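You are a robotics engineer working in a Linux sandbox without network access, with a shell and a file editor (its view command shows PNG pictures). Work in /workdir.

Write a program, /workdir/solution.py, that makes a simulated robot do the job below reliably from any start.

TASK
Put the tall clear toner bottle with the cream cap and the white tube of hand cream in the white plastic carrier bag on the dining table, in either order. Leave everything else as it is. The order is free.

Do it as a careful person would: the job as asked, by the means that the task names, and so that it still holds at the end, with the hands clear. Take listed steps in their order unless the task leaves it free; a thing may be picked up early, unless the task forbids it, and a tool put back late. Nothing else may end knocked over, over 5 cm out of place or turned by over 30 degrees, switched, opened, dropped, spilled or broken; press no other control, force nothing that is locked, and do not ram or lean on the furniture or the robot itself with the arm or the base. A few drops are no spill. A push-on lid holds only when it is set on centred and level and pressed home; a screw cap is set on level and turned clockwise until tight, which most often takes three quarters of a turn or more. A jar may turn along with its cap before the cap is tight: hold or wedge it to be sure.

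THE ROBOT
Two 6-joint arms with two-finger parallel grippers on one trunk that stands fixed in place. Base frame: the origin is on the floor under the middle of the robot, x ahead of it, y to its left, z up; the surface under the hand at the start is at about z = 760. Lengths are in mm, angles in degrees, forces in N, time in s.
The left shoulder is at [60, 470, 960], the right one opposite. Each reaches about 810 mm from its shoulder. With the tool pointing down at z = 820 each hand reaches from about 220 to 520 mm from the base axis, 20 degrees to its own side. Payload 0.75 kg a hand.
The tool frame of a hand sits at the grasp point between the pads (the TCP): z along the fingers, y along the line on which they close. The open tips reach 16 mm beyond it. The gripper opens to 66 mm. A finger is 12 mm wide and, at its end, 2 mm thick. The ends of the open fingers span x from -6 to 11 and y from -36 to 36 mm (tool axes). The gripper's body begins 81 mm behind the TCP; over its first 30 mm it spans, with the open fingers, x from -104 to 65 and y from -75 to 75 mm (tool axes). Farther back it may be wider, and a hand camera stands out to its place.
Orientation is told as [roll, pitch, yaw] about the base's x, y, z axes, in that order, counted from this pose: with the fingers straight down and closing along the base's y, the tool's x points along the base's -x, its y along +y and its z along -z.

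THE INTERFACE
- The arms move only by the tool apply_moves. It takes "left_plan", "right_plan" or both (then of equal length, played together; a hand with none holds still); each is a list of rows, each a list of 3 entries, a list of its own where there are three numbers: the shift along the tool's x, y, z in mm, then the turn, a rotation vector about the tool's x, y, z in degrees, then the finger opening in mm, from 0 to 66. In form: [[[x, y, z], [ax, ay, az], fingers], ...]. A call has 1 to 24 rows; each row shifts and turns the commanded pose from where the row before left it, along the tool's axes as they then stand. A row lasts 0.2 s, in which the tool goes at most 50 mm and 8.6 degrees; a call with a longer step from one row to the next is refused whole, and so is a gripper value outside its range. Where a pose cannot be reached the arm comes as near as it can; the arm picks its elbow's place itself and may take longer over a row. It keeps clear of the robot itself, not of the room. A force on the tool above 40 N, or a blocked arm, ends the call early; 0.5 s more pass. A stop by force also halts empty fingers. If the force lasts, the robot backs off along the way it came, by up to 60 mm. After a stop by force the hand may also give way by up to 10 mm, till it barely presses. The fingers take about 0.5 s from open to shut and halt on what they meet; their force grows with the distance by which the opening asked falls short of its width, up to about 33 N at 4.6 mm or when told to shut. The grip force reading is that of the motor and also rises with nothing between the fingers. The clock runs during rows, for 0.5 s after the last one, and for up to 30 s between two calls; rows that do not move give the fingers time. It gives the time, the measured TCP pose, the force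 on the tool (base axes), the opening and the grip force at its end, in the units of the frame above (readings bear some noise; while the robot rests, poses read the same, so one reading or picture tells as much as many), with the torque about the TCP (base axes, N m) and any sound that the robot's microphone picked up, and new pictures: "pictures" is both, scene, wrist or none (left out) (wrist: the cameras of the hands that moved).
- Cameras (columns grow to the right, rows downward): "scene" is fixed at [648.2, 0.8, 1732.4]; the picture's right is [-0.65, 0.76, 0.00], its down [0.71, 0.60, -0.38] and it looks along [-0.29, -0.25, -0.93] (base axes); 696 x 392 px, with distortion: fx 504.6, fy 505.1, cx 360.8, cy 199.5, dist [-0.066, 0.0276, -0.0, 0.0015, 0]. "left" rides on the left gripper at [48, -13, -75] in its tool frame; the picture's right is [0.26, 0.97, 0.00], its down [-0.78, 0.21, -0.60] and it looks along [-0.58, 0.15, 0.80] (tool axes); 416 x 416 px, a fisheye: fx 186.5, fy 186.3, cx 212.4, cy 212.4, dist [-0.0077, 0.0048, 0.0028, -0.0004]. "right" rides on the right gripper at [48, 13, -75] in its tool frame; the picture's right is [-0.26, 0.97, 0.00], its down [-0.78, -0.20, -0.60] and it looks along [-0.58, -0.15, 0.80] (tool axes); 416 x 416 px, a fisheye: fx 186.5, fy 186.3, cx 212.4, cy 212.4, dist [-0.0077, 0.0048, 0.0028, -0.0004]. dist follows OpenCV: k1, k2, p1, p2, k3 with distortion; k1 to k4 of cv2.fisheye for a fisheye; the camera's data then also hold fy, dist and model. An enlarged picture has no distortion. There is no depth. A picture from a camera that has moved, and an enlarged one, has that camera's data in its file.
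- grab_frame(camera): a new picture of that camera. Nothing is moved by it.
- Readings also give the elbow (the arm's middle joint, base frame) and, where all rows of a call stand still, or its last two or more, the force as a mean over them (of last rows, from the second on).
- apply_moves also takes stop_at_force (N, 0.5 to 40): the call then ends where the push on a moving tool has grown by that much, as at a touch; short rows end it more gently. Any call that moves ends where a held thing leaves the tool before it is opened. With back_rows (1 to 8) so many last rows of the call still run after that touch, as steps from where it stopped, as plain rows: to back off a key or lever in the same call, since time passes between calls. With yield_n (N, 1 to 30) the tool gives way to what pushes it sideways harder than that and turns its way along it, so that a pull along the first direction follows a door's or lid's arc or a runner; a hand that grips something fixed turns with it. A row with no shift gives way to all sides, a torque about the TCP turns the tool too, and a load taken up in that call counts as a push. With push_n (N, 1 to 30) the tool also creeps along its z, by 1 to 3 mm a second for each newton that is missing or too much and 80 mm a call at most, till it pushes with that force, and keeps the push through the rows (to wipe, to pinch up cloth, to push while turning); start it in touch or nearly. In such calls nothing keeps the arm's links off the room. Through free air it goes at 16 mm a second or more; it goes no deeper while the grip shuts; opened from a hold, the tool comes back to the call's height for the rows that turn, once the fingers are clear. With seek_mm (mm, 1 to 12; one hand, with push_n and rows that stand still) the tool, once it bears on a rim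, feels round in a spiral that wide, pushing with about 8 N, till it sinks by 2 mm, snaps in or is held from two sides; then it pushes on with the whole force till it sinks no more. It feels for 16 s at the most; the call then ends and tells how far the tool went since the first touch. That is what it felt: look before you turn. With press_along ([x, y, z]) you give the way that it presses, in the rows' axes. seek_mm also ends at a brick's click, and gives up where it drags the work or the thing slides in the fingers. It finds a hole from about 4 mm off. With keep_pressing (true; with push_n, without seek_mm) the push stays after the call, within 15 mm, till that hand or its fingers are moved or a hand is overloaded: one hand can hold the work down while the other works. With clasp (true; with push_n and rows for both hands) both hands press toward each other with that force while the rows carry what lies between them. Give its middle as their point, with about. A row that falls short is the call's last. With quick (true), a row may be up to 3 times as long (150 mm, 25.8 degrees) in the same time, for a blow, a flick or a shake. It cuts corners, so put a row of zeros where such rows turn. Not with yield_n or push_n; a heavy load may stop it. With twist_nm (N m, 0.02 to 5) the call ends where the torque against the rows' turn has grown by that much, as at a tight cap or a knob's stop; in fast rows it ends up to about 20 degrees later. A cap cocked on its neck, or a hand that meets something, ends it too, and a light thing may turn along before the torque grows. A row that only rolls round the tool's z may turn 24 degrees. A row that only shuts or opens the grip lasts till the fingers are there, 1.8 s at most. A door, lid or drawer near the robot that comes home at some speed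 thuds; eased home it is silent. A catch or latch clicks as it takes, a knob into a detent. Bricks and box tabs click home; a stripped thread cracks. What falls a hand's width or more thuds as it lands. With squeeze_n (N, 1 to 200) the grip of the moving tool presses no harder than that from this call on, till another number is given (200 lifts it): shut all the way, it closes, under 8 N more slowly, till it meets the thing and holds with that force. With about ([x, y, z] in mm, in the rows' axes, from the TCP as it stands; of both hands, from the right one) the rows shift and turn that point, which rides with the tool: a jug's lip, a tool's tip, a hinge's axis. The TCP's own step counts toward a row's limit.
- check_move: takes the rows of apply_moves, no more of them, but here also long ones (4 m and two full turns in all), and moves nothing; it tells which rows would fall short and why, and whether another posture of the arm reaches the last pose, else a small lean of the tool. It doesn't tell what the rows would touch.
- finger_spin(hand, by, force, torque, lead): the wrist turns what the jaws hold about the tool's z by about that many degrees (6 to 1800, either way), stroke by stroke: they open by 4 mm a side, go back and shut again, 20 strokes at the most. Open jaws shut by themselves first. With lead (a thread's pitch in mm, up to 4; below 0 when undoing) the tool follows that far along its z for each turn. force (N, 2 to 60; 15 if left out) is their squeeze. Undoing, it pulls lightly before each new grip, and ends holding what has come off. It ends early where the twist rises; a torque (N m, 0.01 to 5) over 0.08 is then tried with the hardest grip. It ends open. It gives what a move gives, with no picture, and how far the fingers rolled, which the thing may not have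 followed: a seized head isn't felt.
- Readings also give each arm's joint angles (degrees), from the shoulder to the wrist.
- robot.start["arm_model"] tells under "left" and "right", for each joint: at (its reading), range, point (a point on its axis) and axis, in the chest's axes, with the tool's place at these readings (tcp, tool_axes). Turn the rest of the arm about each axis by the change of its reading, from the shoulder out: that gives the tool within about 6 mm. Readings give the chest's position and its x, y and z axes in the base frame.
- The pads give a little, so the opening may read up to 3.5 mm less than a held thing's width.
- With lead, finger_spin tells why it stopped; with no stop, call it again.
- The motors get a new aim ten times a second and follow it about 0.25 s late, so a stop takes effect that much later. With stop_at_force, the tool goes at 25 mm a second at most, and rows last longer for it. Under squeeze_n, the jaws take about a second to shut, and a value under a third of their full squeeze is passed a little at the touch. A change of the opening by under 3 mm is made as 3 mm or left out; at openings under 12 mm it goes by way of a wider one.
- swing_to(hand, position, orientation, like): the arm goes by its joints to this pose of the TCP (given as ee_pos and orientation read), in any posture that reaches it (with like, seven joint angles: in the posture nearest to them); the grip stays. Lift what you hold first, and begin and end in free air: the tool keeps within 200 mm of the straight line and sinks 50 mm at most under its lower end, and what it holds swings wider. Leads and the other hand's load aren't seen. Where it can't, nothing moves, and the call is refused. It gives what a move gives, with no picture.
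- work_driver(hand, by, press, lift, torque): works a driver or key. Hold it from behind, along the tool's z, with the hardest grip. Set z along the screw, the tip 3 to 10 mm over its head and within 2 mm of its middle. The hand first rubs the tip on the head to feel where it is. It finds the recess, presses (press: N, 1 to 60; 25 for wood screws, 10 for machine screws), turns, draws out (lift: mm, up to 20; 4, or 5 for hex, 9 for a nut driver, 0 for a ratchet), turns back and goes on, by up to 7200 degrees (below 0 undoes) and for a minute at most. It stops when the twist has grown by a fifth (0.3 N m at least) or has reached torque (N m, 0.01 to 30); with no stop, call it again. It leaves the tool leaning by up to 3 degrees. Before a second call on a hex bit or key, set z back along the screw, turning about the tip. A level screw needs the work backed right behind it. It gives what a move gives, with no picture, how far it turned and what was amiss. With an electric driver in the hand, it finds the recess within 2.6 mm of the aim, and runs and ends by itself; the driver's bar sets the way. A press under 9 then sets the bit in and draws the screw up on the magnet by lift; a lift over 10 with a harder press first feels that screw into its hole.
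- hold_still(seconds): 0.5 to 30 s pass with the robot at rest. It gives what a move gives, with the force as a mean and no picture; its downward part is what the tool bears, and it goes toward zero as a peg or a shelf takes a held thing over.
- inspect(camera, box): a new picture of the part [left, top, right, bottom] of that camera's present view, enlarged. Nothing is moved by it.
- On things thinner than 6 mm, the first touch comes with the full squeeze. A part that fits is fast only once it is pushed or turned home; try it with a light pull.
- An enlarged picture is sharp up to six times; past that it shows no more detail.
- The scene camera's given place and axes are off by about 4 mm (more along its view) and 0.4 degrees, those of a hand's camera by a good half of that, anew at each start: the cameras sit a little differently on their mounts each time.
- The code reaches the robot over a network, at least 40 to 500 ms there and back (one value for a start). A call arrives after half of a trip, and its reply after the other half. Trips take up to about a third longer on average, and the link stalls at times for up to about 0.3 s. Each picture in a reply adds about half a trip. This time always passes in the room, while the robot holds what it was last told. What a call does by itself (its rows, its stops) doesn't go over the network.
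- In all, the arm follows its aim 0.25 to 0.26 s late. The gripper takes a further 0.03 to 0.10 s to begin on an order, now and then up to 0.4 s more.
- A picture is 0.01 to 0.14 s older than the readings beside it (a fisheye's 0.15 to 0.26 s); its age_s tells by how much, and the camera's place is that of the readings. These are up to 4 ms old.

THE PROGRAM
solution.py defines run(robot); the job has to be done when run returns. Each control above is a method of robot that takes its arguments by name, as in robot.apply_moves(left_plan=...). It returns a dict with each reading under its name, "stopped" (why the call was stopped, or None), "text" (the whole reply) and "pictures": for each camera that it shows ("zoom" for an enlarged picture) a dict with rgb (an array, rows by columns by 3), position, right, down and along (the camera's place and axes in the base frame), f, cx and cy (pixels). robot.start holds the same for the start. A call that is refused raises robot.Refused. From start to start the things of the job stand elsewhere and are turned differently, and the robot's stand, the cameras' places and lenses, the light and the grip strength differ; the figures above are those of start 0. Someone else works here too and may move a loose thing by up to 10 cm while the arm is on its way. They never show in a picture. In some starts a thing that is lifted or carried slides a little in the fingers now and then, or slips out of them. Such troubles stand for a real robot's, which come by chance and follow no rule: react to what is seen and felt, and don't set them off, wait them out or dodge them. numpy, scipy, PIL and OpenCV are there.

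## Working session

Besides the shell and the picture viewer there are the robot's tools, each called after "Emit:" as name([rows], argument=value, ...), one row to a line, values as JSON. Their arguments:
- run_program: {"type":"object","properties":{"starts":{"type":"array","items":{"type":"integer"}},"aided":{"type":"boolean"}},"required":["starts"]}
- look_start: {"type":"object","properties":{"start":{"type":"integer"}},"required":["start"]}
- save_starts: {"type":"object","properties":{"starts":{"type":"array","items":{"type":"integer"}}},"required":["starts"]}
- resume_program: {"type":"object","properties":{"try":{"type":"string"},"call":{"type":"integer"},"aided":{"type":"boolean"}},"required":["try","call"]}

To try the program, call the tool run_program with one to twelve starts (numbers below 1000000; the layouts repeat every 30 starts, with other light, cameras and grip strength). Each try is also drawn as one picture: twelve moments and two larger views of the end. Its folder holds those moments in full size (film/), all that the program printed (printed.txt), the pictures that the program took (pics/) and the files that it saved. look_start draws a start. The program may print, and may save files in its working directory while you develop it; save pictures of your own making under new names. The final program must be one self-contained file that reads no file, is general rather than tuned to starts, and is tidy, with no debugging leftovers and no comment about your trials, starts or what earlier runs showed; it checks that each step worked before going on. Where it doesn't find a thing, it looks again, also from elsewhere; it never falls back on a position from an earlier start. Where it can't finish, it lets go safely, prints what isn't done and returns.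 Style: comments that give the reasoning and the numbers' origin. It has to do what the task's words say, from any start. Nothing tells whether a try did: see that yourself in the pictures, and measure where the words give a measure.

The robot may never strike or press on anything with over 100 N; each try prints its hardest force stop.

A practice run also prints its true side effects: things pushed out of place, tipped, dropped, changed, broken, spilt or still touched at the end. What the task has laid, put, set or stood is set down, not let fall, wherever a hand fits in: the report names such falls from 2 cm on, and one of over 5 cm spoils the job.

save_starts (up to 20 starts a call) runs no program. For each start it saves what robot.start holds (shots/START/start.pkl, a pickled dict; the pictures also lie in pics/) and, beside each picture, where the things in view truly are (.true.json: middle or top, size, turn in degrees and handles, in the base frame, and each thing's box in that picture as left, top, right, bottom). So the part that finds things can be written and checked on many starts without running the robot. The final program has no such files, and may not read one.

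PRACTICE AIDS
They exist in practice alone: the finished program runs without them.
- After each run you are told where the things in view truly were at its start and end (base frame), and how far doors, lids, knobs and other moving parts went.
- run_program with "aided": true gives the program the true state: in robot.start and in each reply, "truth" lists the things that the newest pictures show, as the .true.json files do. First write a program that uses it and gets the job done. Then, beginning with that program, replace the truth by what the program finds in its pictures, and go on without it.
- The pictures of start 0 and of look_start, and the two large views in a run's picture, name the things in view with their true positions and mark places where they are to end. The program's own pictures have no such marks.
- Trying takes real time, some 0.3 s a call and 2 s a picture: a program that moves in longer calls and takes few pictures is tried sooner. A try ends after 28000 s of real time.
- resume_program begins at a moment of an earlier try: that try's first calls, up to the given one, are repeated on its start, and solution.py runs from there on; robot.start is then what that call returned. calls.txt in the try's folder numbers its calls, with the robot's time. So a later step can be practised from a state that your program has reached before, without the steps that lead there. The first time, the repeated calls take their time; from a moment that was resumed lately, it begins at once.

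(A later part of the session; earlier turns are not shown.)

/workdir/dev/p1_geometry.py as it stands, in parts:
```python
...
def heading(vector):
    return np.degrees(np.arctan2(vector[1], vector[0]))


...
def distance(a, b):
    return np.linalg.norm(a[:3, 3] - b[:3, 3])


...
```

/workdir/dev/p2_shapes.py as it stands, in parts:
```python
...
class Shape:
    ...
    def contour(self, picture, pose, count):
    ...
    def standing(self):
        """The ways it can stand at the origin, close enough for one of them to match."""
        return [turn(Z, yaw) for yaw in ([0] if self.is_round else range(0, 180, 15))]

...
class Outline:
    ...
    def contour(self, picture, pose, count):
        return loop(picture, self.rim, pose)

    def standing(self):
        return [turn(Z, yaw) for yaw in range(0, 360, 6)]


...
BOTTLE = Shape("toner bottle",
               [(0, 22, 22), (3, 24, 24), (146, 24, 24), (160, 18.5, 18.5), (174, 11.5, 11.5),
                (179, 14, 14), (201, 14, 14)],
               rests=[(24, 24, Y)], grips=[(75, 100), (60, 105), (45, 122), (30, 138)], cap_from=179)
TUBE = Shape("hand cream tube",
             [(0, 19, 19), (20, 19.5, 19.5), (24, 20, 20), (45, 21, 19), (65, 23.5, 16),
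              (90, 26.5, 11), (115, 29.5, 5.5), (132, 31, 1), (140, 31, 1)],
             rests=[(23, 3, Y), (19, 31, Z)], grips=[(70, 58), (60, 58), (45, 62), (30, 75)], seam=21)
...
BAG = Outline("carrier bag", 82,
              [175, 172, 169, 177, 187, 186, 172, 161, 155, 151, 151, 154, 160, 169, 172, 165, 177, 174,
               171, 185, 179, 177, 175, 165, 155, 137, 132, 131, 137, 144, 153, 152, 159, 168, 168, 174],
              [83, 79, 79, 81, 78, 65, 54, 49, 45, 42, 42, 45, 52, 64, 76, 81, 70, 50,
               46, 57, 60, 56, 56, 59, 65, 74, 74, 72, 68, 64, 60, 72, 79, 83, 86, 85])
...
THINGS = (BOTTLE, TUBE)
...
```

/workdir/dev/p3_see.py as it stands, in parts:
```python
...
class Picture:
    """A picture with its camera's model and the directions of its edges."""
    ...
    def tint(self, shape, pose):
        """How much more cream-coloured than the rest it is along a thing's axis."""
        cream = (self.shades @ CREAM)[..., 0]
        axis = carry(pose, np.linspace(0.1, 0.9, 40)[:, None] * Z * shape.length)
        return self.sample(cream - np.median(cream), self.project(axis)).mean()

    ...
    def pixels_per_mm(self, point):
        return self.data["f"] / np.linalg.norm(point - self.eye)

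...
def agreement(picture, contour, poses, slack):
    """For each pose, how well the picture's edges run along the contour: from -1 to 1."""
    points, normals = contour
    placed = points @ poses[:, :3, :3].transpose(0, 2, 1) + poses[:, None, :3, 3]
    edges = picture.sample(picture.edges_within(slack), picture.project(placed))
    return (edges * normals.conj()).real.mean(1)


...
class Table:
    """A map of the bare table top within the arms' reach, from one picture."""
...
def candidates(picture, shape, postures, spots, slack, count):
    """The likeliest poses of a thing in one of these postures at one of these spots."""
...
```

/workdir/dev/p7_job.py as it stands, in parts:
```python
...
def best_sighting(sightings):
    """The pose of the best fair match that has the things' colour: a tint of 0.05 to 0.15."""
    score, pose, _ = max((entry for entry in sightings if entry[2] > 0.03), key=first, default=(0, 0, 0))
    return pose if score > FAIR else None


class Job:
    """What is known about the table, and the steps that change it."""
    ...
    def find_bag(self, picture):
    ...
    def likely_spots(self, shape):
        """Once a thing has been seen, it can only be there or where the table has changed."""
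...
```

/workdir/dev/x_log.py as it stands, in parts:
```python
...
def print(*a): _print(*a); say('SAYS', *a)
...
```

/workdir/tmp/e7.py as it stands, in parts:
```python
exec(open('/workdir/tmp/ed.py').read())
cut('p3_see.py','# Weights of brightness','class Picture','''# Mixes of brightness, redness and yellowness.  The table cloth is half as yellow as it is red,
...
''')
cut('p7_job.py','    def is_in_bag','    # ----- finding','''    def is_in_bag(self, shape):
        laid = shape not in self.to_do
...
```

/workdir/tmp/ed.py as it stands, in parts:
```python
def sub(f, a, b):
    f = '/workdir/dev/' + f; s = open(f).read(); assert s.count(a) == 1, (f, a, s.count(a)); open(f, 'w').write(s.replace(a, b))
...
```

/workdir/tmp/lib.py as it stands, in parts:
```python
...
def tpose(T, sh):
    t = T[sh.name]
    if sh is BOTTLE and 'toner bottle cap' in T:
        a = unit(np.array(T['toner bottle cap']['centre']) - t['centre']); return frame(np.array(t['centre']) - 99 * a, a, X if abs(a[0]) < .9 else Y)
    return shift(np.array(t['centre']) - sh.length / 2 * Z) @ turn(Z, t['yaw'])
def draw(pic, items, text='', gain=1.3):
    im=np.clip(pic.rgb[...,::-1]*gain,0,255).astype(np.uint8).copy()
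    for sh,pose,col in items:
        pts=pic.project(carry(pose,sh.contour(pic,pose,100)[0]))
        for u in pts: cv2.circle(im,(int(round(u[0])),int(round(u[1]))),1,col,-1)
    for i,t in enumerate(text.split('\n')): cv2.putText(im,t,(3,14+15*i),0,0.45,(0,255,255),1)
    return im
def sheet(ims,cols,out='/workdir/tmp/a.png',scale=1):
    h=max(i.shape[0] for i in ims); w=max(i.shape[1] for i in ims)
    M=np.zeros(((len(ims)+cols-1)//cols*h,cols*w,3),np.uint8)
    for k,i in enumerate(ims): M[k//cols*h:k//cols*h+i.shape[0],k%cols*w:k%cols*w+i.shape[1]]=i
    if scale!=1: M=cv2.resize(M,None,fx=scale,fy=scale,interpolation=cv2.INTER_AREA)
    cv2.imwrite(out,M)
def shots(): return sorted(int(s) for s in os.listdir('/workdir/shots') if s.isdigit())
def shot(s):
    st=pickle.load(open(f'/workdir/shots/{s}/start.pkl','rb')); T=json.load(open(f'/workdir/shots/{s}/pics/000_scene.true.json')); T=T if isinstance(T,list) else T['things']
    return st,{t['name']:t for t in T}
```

```bash
cd /workdir; cat dev/mk.sh dev/x_log.py dev/x_drop.py tmp/lib.py tmp/t2.py tmp/lq.sh tmp/ed.py tmp/t8.py
```

```text
#!/bin/bash
cd /workdir/dev; cat p[1-7]_*.py $1 > ../solution.py; python3 -m py_compile ../solution.py


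# ===== development harness (not part of the final program) =====
import pickle, sys, time, traceback
np.set_printoptions(precision=1, suppress=True, linewidth=200)
LOG = {'fits': [], 'calls': []}; STATE = {'T': {}, 't': 0}
OUT = open('log.txt', 'w'); _print = print
def say(*a): _print(*a, file=OUT, flush=True)
def print(*a): _print(*a); say('SAYS', *a)
def tpose(sh):
    T = STATE['T']
    if sh is BAG: return shift(T['plastic carrier bag']['centre'][:2], 760) if 'plastic carrier bag' in T else None
    if sh.name not in T: return None
    t = T[sh.name]
    if sh is BOTTLE and 'toner bottle cap' in T:
        a = unit(np.array(T['toner bottle cap']['centre']) - t['centre']); return frame(np.array(t['centre']) - 99 * a, a, X if abs(a[0]) < .9 else Y)
    return shift(np.array(t['centre']) - sh.length / 2 * Z) @ turn(Z, t['yaw'])
def I(v): return '[' + ' '.join(str(int(round(x))) for x in v) + ']'
def brief():
    T = STATE['T']; out = ''
    for n in ('toner bottle', 'hand cream tube', 'plastic carrier bag'):
        if n in T:
            s = f" {n[:3]}{I(T[n]['centre'])}" + (f"t{T[n]['tilt']}" if 'tilt' in T[n] else '')
            if STATE.get(n) != s: out += s
            STATE[n] = s
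    return out
def stack(): return [f.name for f in traceback.extract_stack()[:-2] if f.name in dir(Job)]
class Spy:
    def __init__(s, robot): s.r = robot; s.start = robot.start; s.Refused = robot.Refused; s.n = 0
    def __getattr__(s, name):
        def call(**kw):
            if 'hook' in STATE: STATE['hook'](s.r, name, kw, stack())
            r = getattr(s.r, name)(**kw); s.n += 1
            STATE['T'].update({t['name']: t for t in r.get('truth', [])}); STATE['t'] = r.get('t', STATE['t'])
            who = stack()
            if name in ('apply_moves', 'swing_to'):
                h = kw.get('hand') or ('left' if 'left_plan' in kw else 'right'); a = getattr(STATE['job'], h); old = a.reply; a.reply = r
                odd = [l[:200] for l in r['text'].splitlines() if not l.startswith(('left_', 'right_', 'chest', 't:', 'right joints', 'left joints', 'stops so'))]
                say(f"#{s.n} t{r['t']:.0f} {'/'.join(w[:8] for w in who[-2:])} {h[0]}{len(kw[h + '_plan']) if name == 'apply_moves' else 'S'} w{a.width} {I(a.pose[:3, 3])} d{I((a.aim - a.read_pose)[:3, 3])} F{np.linalg.norm(r[h + '_wrist_force']):.0f}{brief()}", *odd)
                LOG['calls'].append((s.n, who, h, a.joints - a.offsets, a.pose, a.width, dict(STATE['T']), r[h + '_wrist_force'])); a.reply = old
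            return r
        return call
_fit = fit
def fit(picture, shape, guess, spread, **kw):
    score, pose = _fit(picture, shape, guess, spread, **kw)
    who = stack(); job = STATE['job']
    P = tpose(shape); msg = ''
    if who[-1] == 'check_grip':
        a = pose[:3, 2]; s0 = -pose[:3, 3] @ a
        msg = f"s {s0:.0f} off {I(pose[:3, 3] + s0 * a)} ang {np.degrees(np.arctan2(-a[2], -a[0])):.0f}"
        if P is not None: msg += f" err {I(middle(shape, job.arm.pose @ pose) - middle(shape, P))}"
    elif P is not None: msg = f"err {I(middle(shape, pose) - middle(shape, P))}"
    say(f"     fit {'/'.join(w[:8] for w in who[-2:])} {shape.name[:3]} {score:.2f} moved {I(middle(shape, pose) - middle(shape, guess))} {msg}" + (f" at {I(middle(shape, pose)[:2])} tint {picture.tint(shape, pose):.3f}" if 'search' in who else ''))
    d = dict(picture.data); d['position'] = picture.eye; d['right'], d['down'], d['along'] = picture.axes
    LOG['fits'].append((who, shape.name, d, guess, spread, kw, score, pose, dict(STATE['T']), job.arm and job.arm.pose, job.arm and job.arm.width))
    return score, pose
def wrapm(cls, name, before=None, after=None):
    f = getattr(cls, name)
    def g(self, *a, **k):
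        if before: before(self, *a)
        r = f(self, *a, **k)
        if after: after(self, *a)
        return r
    setattr(cls, name, g)
wrapm(Arm, 'calibrate', after=lambda self, *a: say('     cal', self.side, self.offsets, self.shoulder - self.read_shoulder))
wrapm(Job, '__init__', before=lambda self, robot: STATE.update(job=self))
def _pick(self, arm, shape, grip):
    tool = self.places[shape] @ grip
    say('PICK', arm.side, shape.name, I(self.places[shape][:3, 3]), 'standing' if is_standing(self.places[shape]) else 'LYING', 'angle %.0f' % np.degrees(np.arccos(-grip[2, 2])), 'h %.0f' % grip[2, 3], 'across %.0f' % np.degrees(np.arccos(abs(grip[0, 1]))), 'q', I(arm.solve(tool)), 'cost %.2f' % handling_cost(arm, tool, self.places_but(shape)))
wrapm(Job, 'pick', before=_pick)
def _bagshot(self):
    say('SURVEY', [(s.name[:3], I(carry(inverse(self.places[BAG]), middle(s, p)))) for s, p in self.places.items() if s is not BAG], 'bag', I(self.places[BAG][:3, 3]), 'yaw %.0f' % heading(self.places[BAG][:3, 0]), 'todo', [s.name[:3] for s in self.to_do])
    if len(self.to_do) < 2 or len(self.places) < 3:
        p = self.enlarged(BAG, self.places[BAG], 10); LOG.setdefault('bags', []).append((p.data, self.scene.data, dict(self.places)[BAG], dict(STATE['T']), [s.name for s in self.to_do]))
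wrapm(Job, 'survey', after=_bagshot)
_run = run
def run(robot):
    try: _run(Spy(robot))
    finally: pickle.dump(LOG, open('log.pkl', 'wb'))

# ===== injection: open the fingers during the first carry of a thing =====
def _hook(r, name, kw, who):
    job = STATE['job']; done = STATE.setdefault('dropped', set())
    if name == 'apply_moves' and who and who[-1] == 'carry_to' and job.load not in done:
        done.add(job.load); key = job.arm.side + '_plan'
        # tip it over from a low height, so that it lies somewhere near
        a = job.arm; p = a.aim
        tip = shift(p[:3, 3]) @ turn(turn(Z, np.random.default_rng(int(abs(r.start['left_ee_pos'][0]) * 10) + len(done)).uniform(-60, 60))[:3, :3] @ p[:3, 2] * [1, 1, 0], 30 * np.sign(p[1, 3] - a.shoulder[1])) @ shift(-p[:3, 3]) @ p
        aims = line(p, tip, 30)
        rows = [[(inverse(x) @ y)[:3, 3].tolist(), turn_between(x, y).tolist(), 0] for x, y in zip([p] + aims, aims)]
        r.apply_moves(**{key: rows}); r.apply_moves(**{key: [[[0, 0, 0], [0, 0, 0], 66]] * 3})
        back = [[(inverse(y) @ x)[:3, 3].tolist(), turn_between(y, x).tolist(), 66] for x, y in list(zip([p] + aims, aims))[::-1]]
        r.apply_moves(**{key: back + [[[0, 0, 0], [0, 0, 0], 0]] * 3}); say('INJECTED drop', job.load.name)
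STATE['hook'] = _hook
import pickle, sys, time, json, glob, os
src=''.join(open('/workdir/dev/'+f).read() for f in sorted(os.listdir('/workdir/dev')) if f[0]=='p' and f.endswith('.py'))
exec(compile(src,'parts','exec'))
np.set_printoptions(precision=1, suppress=True, linewidth=170)
def tpose(T, sh):
    t = T[sh.name]
    if sh is BOTTLE and 'toner bottle cap' in T:
        a = unit(np.array(T['toner bottle cap']['centre']) - t['centre']); return frame(np.array(t['centre']) - 99 * a, a, X if abs(a[0]) < .9 else Y)
    return shift(np.array(t['centre']) - sh.length / 2 * Z) @ turn(Z, t['yaw'])
def draw(pic, items, text='', gain=1.3):
    im=np.clip(pic.rgb[...,::-1]*gain,0,255).astype(np.uint8).copy()
    for sh,pose,col in items:
        pts=pic.project(carry(pose,sh.contour(pic,pose,100)[0]))
        for u in pts: cv2.circle(im,(int(round(u[0])),int(round(u[1]))),1,col,-1)
    for i,t in enumerate(text.split('\n')): cv2.putText(im,t,(3,14+15*i),0,0.45,(0,255,255),1)
    return im
def sheet(ims,cols,out='/workdir/tmp/a.png',scale=1):
    h=max(i.shape[0] for i in ims); w=max(i.shape[1] for i in ims)
    M=np.zeros(((len(ims)+cols-1)//cols*h,cols*w,3),np.uint8)
    for k,i in enumerate(ims): M[k//cols*h:k//cols*h+i.shape[0],k%cols*w:k%cols*w+i.shape[1]]=i
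    if scale!=1: M=cv2.resize(M,None,fx=scale,fy=scale,interpolation=cv2.INTER_AREA)
    cv2.imwrite(out,M)
def shots(): return sorted(int(s) for s in os.listdir('/workdir/shots') if s.isdigit())
def shot(s):
    st=pickle.load(open(f'/workdir/shots/{s}/start.pkl','rb')); T=json.load(open(f'/workdir/shots/{s}/pics/000_scene.true.json')); T=T if isinstance(T,list) else T['things']
    return st,{t['name']:t for t in T}
exec(open('/workdir/tmp/lib.py').read())
for s in (map(int,sys.argv[1:]) if sys.argv[1:] else range(30)):
    class R: start=pickle.load(open(f'shots/{s}/start.pkl','rb'))
    T=json.load(open(f'shots/{s}/pics/000_scene.true.json')); T=T if isinstance(T,list) else T['things']; T={t['name']:t for t in T}
    j=Job(R); j.places={BAG:shift(T['plastic carrier bag']['centre'][:2],760),BOTTLE:tpose(T,BOTTLE),TUBE:tpose(T,TUBE)}
    j.table=Table(Picture(R.start['pictures']['scene'],.7)); j.table.bare[:]=False; c=j.table.cells; j.table.bare=(c[...,0]>200)&(c[...,0]<600)&(c[...,1]<200)&(BAG.gaps(carry(inverse(j.places[BAG]),c.reshape(-1,3))).reshape(c.shape[:2])>0)
    out=[]
    def pick(arm,shape,grip):
        tool=j.places[shape]@grip; out.append(f"{arm.side[0]} {shape.name[:4]} a{np.degrees(np.arccos(-grip[2,2])):.0f} c{handling_cost(arm,tool,j.places_but(shape)):.1f}"); viewpoint(j.right,middle(BAG,j.places[BAG]),(10,20,30,40)); viewpoint(arm,middle(shape,j.places[shape]),(50,40,30,20,10))
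        j.arm,j.load,j.held=arm,shape,inverse(grip); del j.places[shape]
    def lay(): w=laying_poses(j.right,j.load,j.held,j.places[BAG]); out.append('bag lean %.0f |'%np.degrees(np.arcsin(abs(w[-1][2,1])))); j.to_do.remove(j.load)
    def stand(spot): j.places[j.load]=best_stand(j.arm,j.held,spot,j.places)[1]@j.held; out.append(f'{spot[:2]} |')
    j.pick,j.lay_in_bag,j.stand=pick,lay,stand
    t=time.time()
    try:
        for _ in range(5):
            if j.to_do: j.step()
    except Interrupted as e: out.append(str(e))
    print(s,j.places[BAG][0,3],*out,'%.1fs'%(time.time()-t))
#!/bin/bash
# terser log: no low-scoring search fits, no plain travel
bash /workdir/tmp/lg.sh "$@" | python3 -c "
import sys
for l in sys.stdin:
    w=l.split()
    if w[0]=='fit' and ('search' in l or 'find' in w[1] or 'sighting' in w[1]) and float(w[3])<0.36: continue
    if w[0]=='fit' and ('find_bag' in l or ('confirm' in l and float(w[3])>0.55)): continue
    if w[0]=='cal': continue
    if 'travel' in l and w[-1][0]=='F': continue
    print(l.rstrip()[:170])
"
def sub(f, a, b):
    f = '/workdir/dev/' + f; s = open(f).read(); assert s.count(a) == 1, (f, a, s.count(a)); open(f, 'w').write(s.replace(a, b))
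def cut(f, a, b, new):
    f = '/workdir/dev/' + f; s = open(f).read(); i = s.index(a); j = s.index(b, i) if b else len(s); open(f, 'w').write(s[:i] + new + s[j:])
exec(open('/workdir/tmp/lib.py').read())
# tint of true and false fits in the logs
for f in sorted(glob.glob('runs/01[89]_start*/log.pkl')+glob.glob('runs/020*/log.pkl')):
    L=pickle.load(open(f,'rb')); out={}
    for who,name,d,guess,spread,kw,score,pose,T,_,_ in L['fits']:
        if 'search' not in who or score<0.4: continue
        sh=BOTTLE if name.startswith('ton') else TUBE
        kind='bag' if 'find_in_bag' in who else 'st' if is_standing(pose) else 'ly'
        key=(name[:3],kind,'W' if d.get('model')=='fisheye' else 'S',*(np.round(middle(sh,pose)[:2]/40).astype(int)*40).tolist())
        if key not in out or out[key][0]<score: out[key]=(score,d,sh,pose)
    print(f[5:-8],' | '.join('%s %s %s %d %d: %.2f %.3f'%(*k,v[0],Picture(v[1],1.5).tint(v[2],v[3])) for k,v in out.items())[:900])
```

```bash
cd /workdir; cat > tmp/t9.py <<'E'
exec(open('/workdir/tmp/lib.py').read())
bad=0
for s in shots():
    st,T=shot(s)
    class R: start=st
    j=Job(R); j.scene=Picture(st['pictures']['scene'],.7); j.table=j.first_table=Table(j.scene)
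    t=time.time(); j.find_bag(j.scene); tb=time.time()-t
    if BAG not in j.places: print(s,'NO BAG'); continue
    e=j.places[BAG][:2,3]-T['plastic carrier bag']['centre'][:2]
    out=f"{s} f{st['pictures']['scene']['f']:.0f} bag err {e} yaw {heading(j.places[BAG][:3,0]):.0f}/{T['plastic carrier bag']['yaw']}"
    flag=np.linalg.norm(e)>20
    for sh in THINGS:
        if sh.name not in T: out+=' (hidden)'; continue
        P=tpose(T,sh); sp=j.likely_spots(sh); near=np.linalg.norm(sp[:,:2]-P[:2,3],axis=1).min()
        c=candidates(j.scene,sh,sh.standing(),sp,2.5,5); r=[i for i,p in enumerate(c) if distance(p,P)<20]
        out+=f" | {sh.name[:3]} n{len(sp)} near {near:.0f} rank {r}"
        flag|= (not r) or r[0]>1
    print(out+(' <<<<' if flag else ''),flush=True)
E
python3 tmp/t9.py > tmp/t9.out 2>&1; grep -c . tmp/t9.out; grep -E '<<<<|NO BAG|Err|hidden' tmp/t9.out; head -12 tmp/t9.out; grep -E '^(101|225|236|227|272|244|247) ' tmp/t9.out
```

```text
5
KeyError: 'yaw'
Traceback (most recent call last):
  File "/workdir/tmp/t9.py", line 10, in <module>
    out=f"{s} f{st['pictures']['scene']['f']:.0f} bag err {e} yaw {heading(j.places[BAG][:3,0]):.0f}/{T['plastic carrier bag']['yaw']}"
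                                                                                                      ~~~~~~~~~~~~~~~~~~~~~~~~^^^^^^^
KeyError: 'yaw'
```

```bash
cd /workdir; sed -i "s#/{T\['plastic carrier bag'\]\['yaw'\]}##" tmp/t9.py; python3 tmp/t9.py > tmp/t9.out 2>&1; grep -c . tmp/t9.out; grep -E '<<<<|NO BAG|Err|hidden' tmp/t9.out; head -12 tmp/t9.out; grep -E '^(101|225|236|227|272|244|247) ' tmp/t9.out
```

```text
140
38 f505 bag err [-1.9 -1.6] yaw 0 | ton n10099 near 2 rank [4] | han n10099 near 2 rank [0] <<<<
259 f505 bag err [ 4.7 -4.3] yaw 1 | ton n11236 near 2 rank [0] | han n11236 near 2 rank [2] <<<<
267 f332 bag err [-7.8 -4. ] yaw 1 | ton n7050 near 3 rank [0] | han n7050 near 2 rank [2] <<<<
278 f505 bag err [-4.  -8.4] yaw 0 | ton n10061 near 2 rank [] | han n10061 near 2 rank [0] <<<<
0 f505 bag err [-4.3  2.2] yaw 1 | ton n7709 near 1 rank [0] | han n7709 near 2 rank [0]
1 f505 bag err [6.7 3.2] yaw 1 | ton n9967 near 3 rank [0] | han n9967 near 3 rank [0]
2 f505 bag err [2.  2.5] yaw 2 | ton n7655 near 1 rank [0] | han n7655 near 3 rank [0]
3 f505 bag err [ 9.2 -2.9] yaw 0 | ton n10174 near 2 rank [0] | han n10174 near 3 rank [0]
4 f505 bag err [-4.4  9.6] yaw 1 | ton n9366 near 2 rank [0] | han n9366 near 2 rank [0]
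5 f454 bag err [-6.5 -2.8] yaw 0 | ton n8545 near 2 rank [0] | han n8545 near 1 rank [0]
6 f505 bag err [6.1 0.9] yaw 1 | ton n9981 near 1 rank [0] | han n9981 near 2 rank [0]
7 f325 bag err [ 2.7 -3.4] yaw 2 | ton n8127 near 1 rank [0] | han n8127 near 2 rank [0]
8 f364 bag err [ 6.2 -3.3] yaw 1 | ton n9018 near 2 rank [0] | han n9018 near 2 rank [0]
9 f505 bag err [-0.8  7.6] yaw 2 | ton n9941 near 1 rank [0] | han n9941 near 1 rank [0]
10 f505 bag err [-10.1  -5.8] yaw 1 | ton n9679 near 2 rank [0] | han n9679 near 1 rank [0]
11 f505 bag err [-2.7 -4.9] yaw 1 | ton n8771 near 2 rank [0] | han n8771 near 2 rank [1]
101 f324 bag err [-9.5  4.4] yaw -3 | ton n9435 near 2 rank [0] | han n9435 near 2 rank [0]
225 f462 bag err [-4.6  6.6] yaw 2 | ton n10801 near 2 rank [0] | han n10801 near 3 rank [0]
227 f299 bag err [-2.1  0. ] yaw 1 | ton n9428 near 1 rank [0] | han n9428 near 2 rank [0]
236 f313 bag err [ 1.7 14.9] yaw -0 | ton n12044 near 3 rank [0] | han n12044 near 1 rank [0]
244 f477 bag err [-3.1  6.6] yaw 2 | ton n8258 near 2 rank [0] | han n8258 near 2 rank [0]
247 f494 bag err [1.1 1.5] yaw 1 | ton n8608 near 1 rank [0] | han n8608 near 2 rank [0]
272 f361 bag err [-9. 10.] yaw -0 | ton n12562 near 1 rank [0] | han n12562 near 3 rank [0]
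```

```bash
cd /workdir; cat > tmp/t10.py <<'E'
exec(open('/workdir/tmp/lib.py').read())
ims=[]
for s in (38,278,259,267):
    st,T=shot(s)
    class R: start=st
    j=Job(R); j.scene=Picture(st['pictures']['scene'],.7); j.table=j.first_table=Table(j.scene); j.find_bag(j.scene)
    sh=BOTTLE if s in (38,278) else TUBE
    P=tpose(T,sh); c=candidates(j.scene,sh,sh.standing(),j.likely_spots(sh),2.5,12)
    print(s,P[:2,3],[(p[:2,3].astype(int).tolist(), round(float(agreement(j.scene,sh.contour(j.scene,p,40),p[None],2.5*j.scene.pixels_per_mm(p[:3,3]))[0]),2), round(float(j.scene.tint(sh,p)),3)) for p in c])
    ims.append(draw(j.scene,[(sh,p,(0,0,255)) for p in c[:5]],str(s),1.0))
sheet(ims,2)
E
python3 tmp/t10.py
```

```text
38 [372.  99.] [([240, 75], 0.27, 0.018), ([405, -65], 0.29, 0.045), ([290, -220], 0.24, -0.02), ([210, 260], 0.23, 0.019), ([365, 100], 0.22, 0.089), ([620, -125], 0.2, -0.004), ([495, -215], 0.2, 0.028), ([440, -260], 0.18, 0.008), ([235, -280], 0.19, 0.027), ([380, -135], 0.1, 0.043), ([310, 225], 0.16, -0.009), ([190, 120], 0.1, 0.004)]
278 [372.  99.] [([310, -235], 0.24, 0.014), ([205, 150], 0.22, -0.011), ([260, 55], 0.23, 0.012), ([415, -55], 0.22, 0.036), ([300, 135], 0.18, 0.03), ([620, -130], 0.18, 0.007), ([365, 90], 0.16, 0.066), ([260, -310], 0.16, 0.026), ([385, -315], 0.15, 0.025), ([370, -175], 0.17, 0.023), ([400, 140], 0.15, 0.049), ([235, 240], 0.13, 0.004)]
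259 [545.   3.] [([340, -10], 0.33, 0.092), ([225, 210], 0.31, -0.026), ([550, 0], 0.31, 0.069), ([555, -400], 0.3, -0.007), ([185, 135], 0.28, -0.006), ([200, 290], 0.29, 0.003), ([165, 340], 0.27, -0.009), ([200, 360], 0.27, -0.005), ([165, 230], 0.26, 0.002), ([200, 0], 0.22, -0.014), ([180, 80], 0.26, -0.002), ([470, -255], 0.23, 0.034)]
267 [351. 198.] [([205, 225], 0.47, -0.014), ([365, 35], 0.39, 0.096), ([345, 195], 0.44, 0.025), ([255, 155], 0.33, 0.019), ([345, 70], 0.36, 0.065), ([310, -155], 0.34, 0.026), ([315, -115], 0.36, 0.052), ([290, 160], 0.35, 0.039), ([450, -285], 0.36, 0.013), ([250, 240], 0.35, 0.042), ([615, -135], 0.34, 0.003), ([290, 280], 0.32, -0.018)]
```

View /workdir/tmp/a.png

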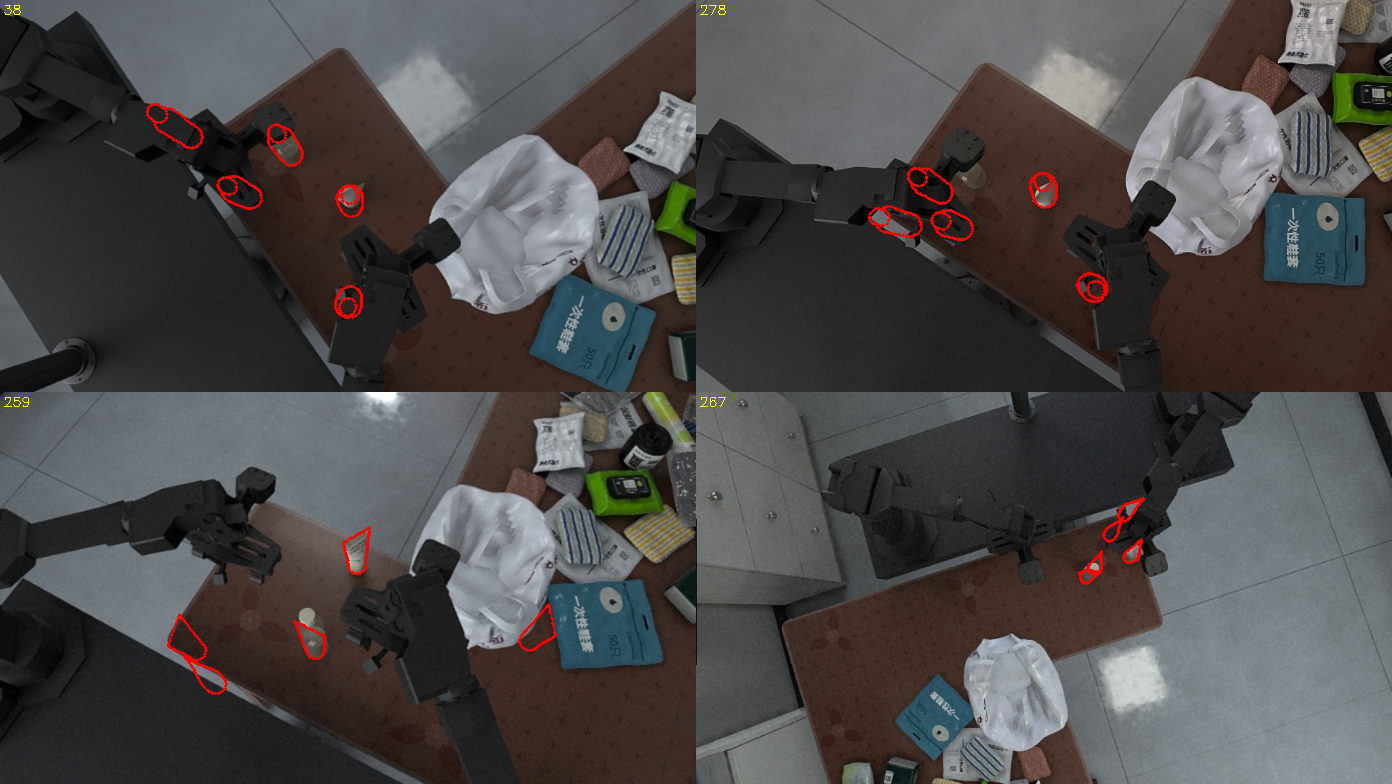

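```bash
cd /workdir; python3 - <<'E'
exec(open('/workdir/tmp/ed.py').read())
sub('p7_job.py','''    """The pose of the best fair match that has the things' colour: a tint of 0.05 to 0.15."""
''','''    """The pose of the best fair match of the things' colour; the bag's creases stay under 0.03."""
''')
E
bash dev/mk.sh x_log.py
```

```text
(no output)
```

Emit:
run_program(starts=[101,118,236,227,272,267], aided=true)

```text
start 101: the program ran to its end; ended at 222 s after 149 calls; force stops 0; side effects: none; picture: runs/026_start101/film.png
truly, at the start (base frame, mm): toner bottle middle [242.0, 140.0, 859.0], turned 87.0 degrees; plastic carrier bag middle [644.0, -247.0, 806.0]; hand cream tube middle [357.0, 240.0, 830.0], turned -37.0 degrees; toner bottle cap middle [242.0, 140.0, 953.0], turned 87.0 degrees
truly, at the end (base frame, mm): toner bottle middle [618.0, -208.0, 784.0], turned -166.0 degrees; plastic carrier bag middle [632.0, -244.0, 798.0]; hand cream tube middle [556.0, -213.0, 785.0], turned -27.0 degrees
truly, parts that move: wipe pack lid turns from 0 (shut) to 160 (open) degrees: -0 at the start, -0 to -0 on the way, -0 at the end
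The toner bottle is in the bag.
The hand cream tube is in the bag.

start 118: the program ran to its end; ended at 181 s after 96 calls; force stops 0; side effects: none; picture: runs/026_start118/film.png
truly, at the start (base frame, mm): toner bottle middle [298.0, 20.0, 859.0], turned 70.0 degrees; plastic carrier bag middle [644.0, -197.0, 806.0]; hand cream tube middle [448.0, 119.0, 830.0], turned -143.0 degrees; toner bottle cap middle [298.0, 20.0, 953.0], turned 70.0 degrees
truly, at the end (base frame, mm): toner bottle middle [624.0, -157.0, 784.0], turned -162.0 degrees; plastic carrier bag middle [630.0, -187.0, 797.0]; hand cream tube middle [554.0, -177.0, 785.0], turned 36.0 degrees
truly, parts that move: wipe pack lid turns from 0 (shut) to 160 (open) degrees: -0 at the start, -0 to -0 on the way, -0 at the end
The toner bottle is in the bag.
The hand cream tube is in the bag.

start 236: the program ran to its end; ended at 162 s after 100 calls; force stops 0; side effects: none; picture: runs/026_start236/film.png
truly, at the start (base frame, mm): toner bottle middle [237.0, -47.0, 859.0], turned -92.0 degrees; plastic carrier bag middle [644.0, -247.0, 806.0]; hand cream tube middle [499.0, 11.0, 830.0], turned -100.0 degrees; toner bottle cap middle [237.0, -47.0, 953.0], turned -92.0 degrees
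truly, at the end (base frame, mm): toner bottle middle [618.0, -202.0, 784.0], turned 14.0 degrees; plastic carrier bag middle [642.0, -239.0, 795.0]; hand cream tube middle [547.0, -221.0, 773.0], turned -170.0 degrees
truly, parts that move: wipe pack lid turns from 0 (shut) to 160 (open) degrees: -0 at the start, -0 to -0 on the way, -0 at the end
The toner bottle is in the bag.
The hand cream tube is in the bag.

start 227: the program ran to its end; ended at 131 s after 94 calls; force stops 0; side effects: none; picture: runs/026_start227/film.png
truly, at the start (base frame, mm): toner bottle middle [219.0, 11.0, 859.0], turned -85.0 degrees; plastic carrier bag middle [644.0, -297.0, 806.0]; hand cream tube middle [532.0, 81.0, 830.0], turned -93.0 degrees; toner bottle cap middle [219.0, 11.0, 953.0], turned -85.0 degrees
truly, at the end (base frame, mm): toner bottle middle [612.0, -262.0, 784.0], turned -164.0 degrees; plastic carrier bag middle [636.0, -297.0, 795.0]; hand cream tube middle [542.0, -282.0, 773.0], turned -166.0 degrees
truly, parts that move: wipe pack lid turns from 0 (shut) to 160 (open) degrees: -0 at the start, -0 to -0 on the way, -0 at the end
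The toner bottle is in the bag.
The hand cream tube is in the bag.

start 272: the program ran to its end; ended at 275 s after 199 calls; force stops 0; side effects: none; picture: runs/026_start272/film.png
truly, at the start (base frame, mm): toner bottle middle [315.0, -31.0, 859.0], turned -160.0 degrees; plastic carrier bag middle [644.0, -247.0, 806.0]; hand cream tube middle [412.0, 188.0, 830.0], turned 104.0 degrees; toner bottle cap middle [315.0, -31.0, 953.0], turned -160.0 degrees
truly, at the end (base frame, mm): toner bottle middle [600.0, -194.0, 783.0], turned 6.0 degrees; plastic carrier bag middle [610.0, -221.0, 797.0]; hand cream tube middle [541.0, -184.0, 785.0], turned 158.0 degrees
truly, parts that move: wipe pack lid turns from 0 (shut) to 160 (open) degrees: -0 at the start, -0 to -0 on the way, -0 at the end
Looking again, because the right arm stopped in row 2 (right hand): the held thing left the tool; the commanded pose is now the measured one.
The toner bottle is in the bag.
The hand cream tube is in the bag.

start 267: the program ran to its end; ended at 180 s after 103 calls; force stops 0; side effects: none; picture: runs/026_start267/film.png
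truly, at the start (base frame, mm): toner bottle middle [367.0, 43.0, 859.0], turned -24.0 degrees; plastic carrier bag middle [644.0, -297.0, 806.0]; hand cream tube middle [351.0, 198.0, 830.0], turned -25.0 degrees; toner bottle cap middle [367.0, 43.0, 953.0], turned -24.0 degrees
truly, at the end (base frame, mm): toner bottle middle [611.0, -267.0, 784.0], turned -165.0 degrees; plastic carrier bag middle [622.0, -307.0, 795.0]; hand cream tube middle [546.0, -299.0, 773.0], turned -174.0 degrees
truly, parts that move: wipe pack lid turns from 0 (shut) to 160 (open) degrees: -0 at the start, -0 to -0 on the way, -0 at the end
The toner bottle is in the bag.
The hand cream tube is in the bag.
```

```bash
cd /workdir; cat tmp/lg.sh; bash tmp/lq.sh 026_start272 | cut -c1-170 | tail -170
```

```text
#!/bin/bash
# compact view of a log: best check_grip fit only, no bag/find fits
python3 - "$@" <<'P'
import sys,re
L=open(f'/workdir/runs/{sys.argv[1]}/log.txt').read().splitlines()
a=int(sys.argv[2]) if len(sys.argv)>2 else 0; b=int(sys.argv[3]) if len(sys.argv)>3 else 1e9
n=0; grp=[]
for l in L:
    m=re.match(r'#(\d+)',l)
    if m: n=int(m[1])
    if 'check_gr' in l and 'fit' in l: grp.append(l); continue
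    if grp and a<=n<=b+1: print(max(grp,key=lambda l:float(l.split()[3])))
    grp=[]
    if 'find_bag' in l and float(l.split()[3])<0.42: continue
    if a<=n<=b: print(l.replace('pick/pick','pick').replace('step/','')[:220])
P
#1 t3 park/travel l11 w66.0 [407 407 1092] d[-66 -312 -47] F18 ton[315 -31 859]t0 han[412 188 830]t0 pla[644 -247 806]
     fit find_upr/sighting ton 0.83 moved [-2 2 0] err [-7 3 0] at [308 -28] tint 0.090
     fit find_upr/sighting han 0.88 moved [-3 0 0] err [-10 2 0] at [402 190] tint 0.047
SURVEY [('ton', '[-329 207 100]'), ('han', '[-237 425 70]')] bag [635 -237 760] yaw -0 todo ['ton', 'han']
PICK right toner bottle [308 -28 760] standing angle 75 h 99 across 1 q [45 34 119 -55 -57 23] cost 1.09
     fit calibrat/sight car 0.69 moved [13 6 1] err [4 16 1]
     fit calibrat/sight ton 0.34 moved [-2 4 -3] err [-9 8 -3]
     fit calibrat/sight ton 0.27 moved [8 -3 3] err [1 1 3]
#21 t33 pick/approach r2 w66.0 [305 -95 875] d[-2 -13 5] F12
#22 t34 pick/approach r1 w66.0 [308 -92 876] d[-3 -1 -5] F10
     fit approach/sight ton 0.31 moved [2 0 2] err [-5 4 3]
#24 t35 pick/approach r2 w66.0 [310 -68 875] d[0 -22 -1] F13
     fit approach/sight ton 0.32 moved [-2 3 0] err [-7 7 3]
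#26 t37 pick/approach r4 w66.0 [308 -21 862] d[4 -45 9] F13
#27 t38 bag_it/pick r3 w40.8 [308 -20 861] d[2 0 -3] F13 ton[316 -31 859]t1
#28 t40 pick/withdraw r3 w40.8 [308 -22 884] d[2 3 -26] F13 ton[317 -32 859]t1
#29 t41 pick/withdraw r2 w40.8 [308 -21 897] d[2 1 1] F14 ton[317 -31 872]t1
     fit pick/check_gr ton 0.20 moved [2 -1 1] s 120 off [1 -1 -4] ang 17 err [-8 6 3]
#31 t45 lay_in_b/carry_to r11 w40.8 [402 -24 1022] d[-88 5 -105] F15 ton[406 -35 997]t2
#32 t48 lay_in_b/carry_to r12 w40.8 [605 -139 1018] d[-198 116 9] F18 ton[596 -136 997]t22
#33 t51 lay_in_b/carry_to r11 w40.8 [630 -264 981] d[-23 122 41] F25 ton[624 -245 971]t43
#34 t52 lay_in_b/carry_to r5 w40.8 [604 -297 969] d[27 31 15] F28 ton[605 -274 963]t51
     fit carry_to/check_gr ton 0.24 moved [2 -1 0] s 121 off [2 -2 -5] ang 17 err [-7 -3 -4]
#37 t55 bag_it/lay_in_b r1 w40.8 [607 -305 969] d[-1 6 2] F26 ton[607 -282 963]t52
#38 t57 bag_it/lay_in_b r7 w40.2 [608 -295 875] d[2 -12 99] F6 ton[607 -269 870]t48 pla[644 -247 805]
#39 t58 bag_it/lay_in_b r1 w40.2 [606 -295 867] d[2 -2 5] F5 ton[606 -270 862]t48
#40 t59 bag_it/lay_in_b r3 w40.2 [599 -262 842] d[8 -35 21] F11 ton[598 -237 841]t57
#41 t60 bag_it/lay_in_b r3 w40.2 [593 -230 828] d[7 -32 13] F23 ton[593 -204 831]t66 pla[644 -245 806]
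#42 t61 bag_it/lay_in_b r3 w40.0 [593 -207 811] d[4 -20 16] F12 ton[592 -182 818]t71 pla[637 -226 803]
#43 t63 bag_it/lay_in_b r4 w40.0 [595 -209 783] d[-1 3 25] F6 ton[595 -187 796]t84 pla[637 -226 802]
#44 t64 lay_in_b/let_go r3 w54.8 [596 -209 784] d[-1 -3 -3] F16 ton[595 -191 784]t90 pla[631 -227 801]
#45 t65 let_go/withdraw r2 w54.8 [589 -213 784] d[6 0 -3] F24 ton[590 -196 784]t90 pla[624 -233 800]
#46 t66 let_go/withdraw r2 w55.2 [589 -215 797] d[4 0 5] F9 ton[599 -196 784]t90 pla[622 -234 800]
#47 t67 let_go/withdraw r3 w55.2 [593 -226 835] d[5 11 -12] F25 ton[596 -196 783]t90 pla[622 -234 799]
#48 t69 let_go/withdraw r4 w55.2 [582 -248 886] d[16 21 -30] F20
     fit find_upr/sighting han 0.89 moved [-3 0 0] err [-10 2 0] at [402 190] tint 0.043
     fit search/find_on_ ton 0.52 moved [2 0 -2] err [-10 7 -1] at [587 -190] tint 0.042
SURVEY [('han', '[-276 367 70]'), ('ton', '[-22 29 22]')] bag [603 -222 760] yaw -11 todo ['han']
PICK left hand cream tube [402 190 760] standing angle 70 h 57 across 36 q [-17 51 85 -60 90 140] cost 1.00
     fit calibrat/sight han 0.81 moved [17 -17 4] err [6 -14 4]
     fit calibrat/sight han 0.49 moved [-2 8 -9] err [-12 11 -9]
#66 t98 pick/approach l2 w66.0 [444 245 833] d[15 6 22] F14
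#67 t99 pick/approach l1 w66.0 [443 246 831] d[1 3 4] F22
#68 t100 pick/approach l1 w66.0 [444 246 839] d[0 2 3] F18
     fit approach/sight han 0.44 moved [-3 -2 0] err [-9 7 0]
#70 t101 pick/approach l2 w66.0 [429 227 834] d[19 20 18] F22
     fit approach/sight han 0.41 moved [-3 -3 -1] err [-12 4 -2]
#72 t103 pick/approach l4 w66.0 [399 191 816] d[33 35 28] F20
#73 t104 move_alo/pick l3 w39.4 [399 191 817] d[3 -1 9] F7 han[409 190 830]t1
#74 t105 pick/withdraw l3 w39.4 [402 190 851] d[-1 1 -26] F19 han[412 189 865]t1
     fit pick/check_gr han 0.42 moved [-1 -4 -3] s 57 off [2 -3 -4] ang 18 err [-10 6 0]
#76 t110 stand/carry_to l11 w39.2 [409 174 865] d[-10 14 -3] F20 han[420 166 876]t31
#77 t113 stand/carry_to l11 w39.2 [453 161 879] d[-44 14 -9] F19 han[464 150 888]t43
#78 t118 stand/carry_to l19 w39.2 [453 70 996] d[8 91 -111] F7 han[462 71 1005]t1
#79 t119 stand/carry_to l5 w39.2 [446 78 886] d[6 -7 102] F6 han[455 78 897]t1
     fit carry_to/check_gr han 0.47 moved [-1 0 -1] s 57 off [2 -4 -5] ang 19 err [-15 1 3]
#81 t122 stand/set_down l2 w39.2 [446 80 869] d[0 -1 10] F8 han[455 80 879]t1
#82 t124 stand/set_down l4 w39.2 [446 80 836] d[0 0 28] F14 han[455 80 846]t1
#83 t124 set_down/lower_an l1 w39.2 [447 80 832] d[0 -1 3] F13 han[456 80 842]t1
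#84 t125 set_down/lower_an l1 w39.2 [447 80 827] d[0 -2 3] F13 han[455 80 836]t1
#85 t126 set_down/lower_an l1 w39.2 [447 79 822] d[-1 -1 3] F13 han[456 80 832]t1
#86 t127 set_down/lower_an l1 w39.2 [448 79 820] d[-1 0 -1] F15 han[457 79 830]t0
#87 t128 set_down/lower_an l1 w39.2 [450 77 820] d[-3 1 -6] F16 han[458 77 830]t0
#88 t129 lower_an/let_go l3 w66.0 [449 78 814] d[-2 1 -5] F11
#89 t130 let_go/withdraw l4 w66.0 [418 107 820] d[28 -29 -10] F17
#90 t131 let_go/withdraw l2 w66.0 [420 107 834] d[-2 1 -5] F15
#91 t133 let_go/withdraw l4 w66.0 [391 138 850] d[28 -29 -5] F16
     fit find_upr/sighting han 0.82 moved [-3 1 0] err [-11 4 0] at [447 81] tint 0.054
     fit search/find_on_ ton 0.49 moved [0 1 0] err [-11 9 1] at [585 -189] tint 0.042
SURVEY [('han', '[-215 265 70]'), ('ton', '[-25 28 24]')] bag [604 -222 760] yaw -12 todo ['han']
PICK right hand cream tube [447 81 760] standing angle 70 h 57 across 40 q [55 53 81 0 -24 0] cost 0.10
#100 t151 bag_it/pick r3 w66.0 [295 -562 1097] d[1 2 2] F7
     fit calibrat/sight han 0.42 moved [2 2 -3] err [-9 6 -3]
     fit calibrat/sight han 0.53 moved [5 -1 -1] err [-5 3 -1]
#109 t163 pick/approach r2 w66.0 [413 34 841] d[-14 -16 7] F17
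     fit approach/sight han 0.51 moved [2 2 0] err [-6 8 -1]
#111 t164 pick/approach r2 w66.0 [430 54 831] d[-12 -18 7] F16
     fit approach/sight han 0.44 moved [0 -2 0] err [-7 6 -1]
#113 t166 pick/approach r3 w66.0 [452 86 816] d[-19 -30 13] F19
#114 t167 bag_it/pick r3 w37.6 [454 85 816] d[3 1 -2] F18
#115 t168 pick/withdraw r3 w38.0 [451 84 827] d[5 2 -13] F21 han[456 74 831]t2
#116 t170 pick/withdraw r2 w17.6 [454 85 858] d[2 2 -3] F3 han[456 68 830]t1 stopped in row 2 (right hand): the held thing left the tool; the commanded pose is now the me
SAYS Looking again, because the right arm stopped in row 2 (right hand): the held thing left the tool; the commanded pose is now the measured one.
     fit recover/check_gr han 0.36 moved [17 -1 -3] s 92 off [3 -3 -10] ang 17 err [-8 7 7]
#118 t173 recover/set_down r3 w17.6 [447 82 859] d[7 3 -2] F20 han[451 66 831]t4
#119 t174 recover/set_down r2 w17.6 [445 82 864] d[1 1 8] F24 han[450 66 835]t5
#120 t175 recover/set_down r1 w17.6 [446 82 868] d[0 1 15] F16 han[450 66 840]t5
#121 t176 set_down/lower_an r1 w17.6 [446 83 871] d[1 2 22] F13 han[450 67 842]t5
#122 t176 set_down/lower_an r1 w17.6 [446 84 872] d[0 2 15] F5 han[450 68 843]t5
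#123 t177 set_down/lower_an r1 w17.6 [446 84 875] d[0 2 8] F3 han[451 69 845]t6
#124 t178 set_down/lower_an r1 w17.6 [446 85 876] d[0 1 1] F14 han[451 69 847]t6
#125 t179 set_down/lower_an r1 w17.6 [446 84 872] d[0 1 -1] F15 han[451 69 844]t7
#126 t180 set_down/lower_an r1 w17.6 [446 85 866] d[0 0 0] F16 han[451 70 838]t7
#127 t180 set_down/lower_an r1 w17.6 [447 86 863] d[-1 0 -1] F15 han[451 70 834]t7
#128 t181 set_down/lower_an r1 w17.6 [448 87 861] d[-1 -1 -4] F18 han[452 71 832]t7
#129 t182 set_down/lower_an r1 w17.6 [448 87 860] d[-2 -2 -8] F17 han[452 72 832]t6
#130 t184 lower_an/let_go r3 w66.0 [448 87 856] d[-2 -1 -9] F13 han[459 76 830]t0
#131 t185 let_go/withdraw r4 w66.0 [421 51 845] d[25 36 2] F21
#132 t186 let_go/withdraw r2 w66.0 [422 52 871] d[-1 -1 -9] F21
#133 t187 let_go/withdraw r3 w66.0 [398 17 884] d[24 35 3] F19
#134 t190 park/travel r16 w66.0 [453 -56 1047] d[-51 70 -148] F11 right hand out of reach, approached as far as the arm can: row 12 (row 12: the arm can't take that pose 
     fit find_upr/sighting han 0.90 moved [-2 0 0] err [-11 4 0] at [448 80] tint 0.051
     fit search/find_on_ ton 0.51 moved [0 2 1] err [-11 9 2] at [585 -188] tint 0.040
SURVEY [('han', '[-212 265 70]'), ('ton', '[-25 29 25]')] bag [604 -222 760] yaw -11 todo ['han']
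PICK right hand cream tube [448 80 760] standing angle 70 h 57 across 84 q [54 53 82 0 -24 0] cost 0.08
     fit calibrat/sight han 0.47 moved [6 13 -12] err [-5 17 -12]
     fit calibrat/sight han 0.54 moved [5 2 1] err [-6 6 1]
#151 t215 pick/approach r2 w66.0 [415 30 842] d[-15 -17 5] F15
     fit approach/sight han 0.58 moved [2 0 0] err [-5 6 0]
#153 t216 pick/approach r2 w66.0 [430 50 832] d[-11 -16 18] F17
     fit approach/sight han 0.52 moved [-1 1 0] err [-7 8 0]
#155 t218 pick/approach r4 w66.0 [456 85 814] d[-22 -31 25] F20
#156 t219 pick/approach r1 w66.0 [454 87 814] d[3 3 11] F10
#157 t220 pick/approach r1 w66.0 [453 86 811] d[2 4 17] F11
#158 t220 pick/approach r1 w66.0 [452 84 809] d[2 6 22] F17
#159 t222 bag_it/pick r3 w32.0 [452 84 808] d[3 5 28] F12 han[458 76 830]t0
#160 t223 pick/withdraw r4 w32.0 [452 86 845] d[2 3 -9] F19 han[460 78 867]t0
#161 t224 pick/withdraw r1 w32.0 [453 87 856] d[3 4 29] F23 han[460 79 877]t1
     fit pick/check_gr han 0.41 moved [1 -1 -5] s 48 off [2 -1 -5] ang 21 err [-9 3 0]
#163 t229 lay_in_b/carry_to r14 w32.0 [478 59 981] d[-19 29 -84] F15 han[492 51 1002]t17
#164 t232 lay_in_b/carry_to r11 w29.4 [529 -54 933] d[-45 109 75] F23 han[543 -64 948]t51
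     fit carry_to/check_gr han 0.49 moved [4 0 4] s 54 off [1 -1 -4] ang 14 err [-5 2 -4]
#166 t237 lay_in_b/carry_to r11 w28.0 [535 -181 910] d[-1 125 36] F27 han[544 -186 926]t55
#167 t238 lay_in_b/carry_to r5 w28.0 [528 -239 920] d[11 56 0] F28 han[536 -240 936]t47
     fit carry_to/check_gr han 0.36 moved [-17 -2 3] s 39 off [0 -2 -5] ang 0 err [-11 -26 -1]
     fit lay_in_b/confirm_ car 0.49 moved [-2 2 0] err [-20 14 0]
     fit lay_in_b/confirm_ car 0.49 moved [-2 2 0] err [-20 14 0]
#170 t242 bag_it/lay_in_b r5 w28.0 [534 -241 929] d[-4 3 1] F14 han[541 -239 945]t34
#171 t244 bag_it/lay_in_b r7 w26.8 [531 -231 836] d[5 -9 100] F10 han[538 -225 850]t31
#172 t245 bag_it/lay_in_b r3 w26.8 [530 -202 819] d[2 -28 21] F11 han[537 -199 833]t41 pla[620 -233 798]
#173 t247 bag_it/lay_in_b r4 w26.8 [531 -183 788] d[3 -18 37] F29 ton[596 -194 784]t90 han[539 -188 799]t73 pla[610 -221 797]
#174 t248 bag_it/lay_in_b r2 w26.8 [533 -180 801] d[4 2 14] F18 han[541 -186 811]t74
#175 t249 bag_it/lay_in_b r1 w26.8 [532 -180 805] d[7 6 30] F11 han[541 -186 815]t74
#176 t250 bag_it/lay_in_b r4 w26.8 [532 -174 784] d[7 1 54] F26 han[540 -182 794]t87 pla[610 -222 796]
#177 t251 bag_it/lay_in_b r1 w26.8 [535 -176 785] d[7 6 31] F24 han[542 -184 794]t88 pla[610 -221 796]
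#178 t252 lay_in_b/let_go r3 w45.6 [533 -176 783] d[8 3 28] F18 ton[601 -194 784]t90 han[542 -184 785]t85 pla[610 -221 797]
#179 t253 let_go/withdraw r2 w45.6 [532 -177 802] d[9 4 9] F9 ton[600 -194 783]t90
#180 t254 let_go/withdraw r3 w45.6 [530 -174 834] d[11 2 1] F10
#181 t256 let_go/withdraw r5 w45.6 [519 -174 893] d[17 3 -26] F11 han[541 -184 785]t85
     fit search/find_on_ ton 0.52 moved [5 -2 1] err [-11 9 2] at [590 -187] tint 0.055
     fit search/find_on_ han 0.37 moved [-2 1 -2] err [57 -35 -14] at [598 -219] tint 0.071
SURVEY [('ton', '[-9 19 25]')] bag [593 -208 760] yaw -18 todo []
SAYS The toner bottle is in the bag.
SAYS The hand cream tube is in the bag.
```

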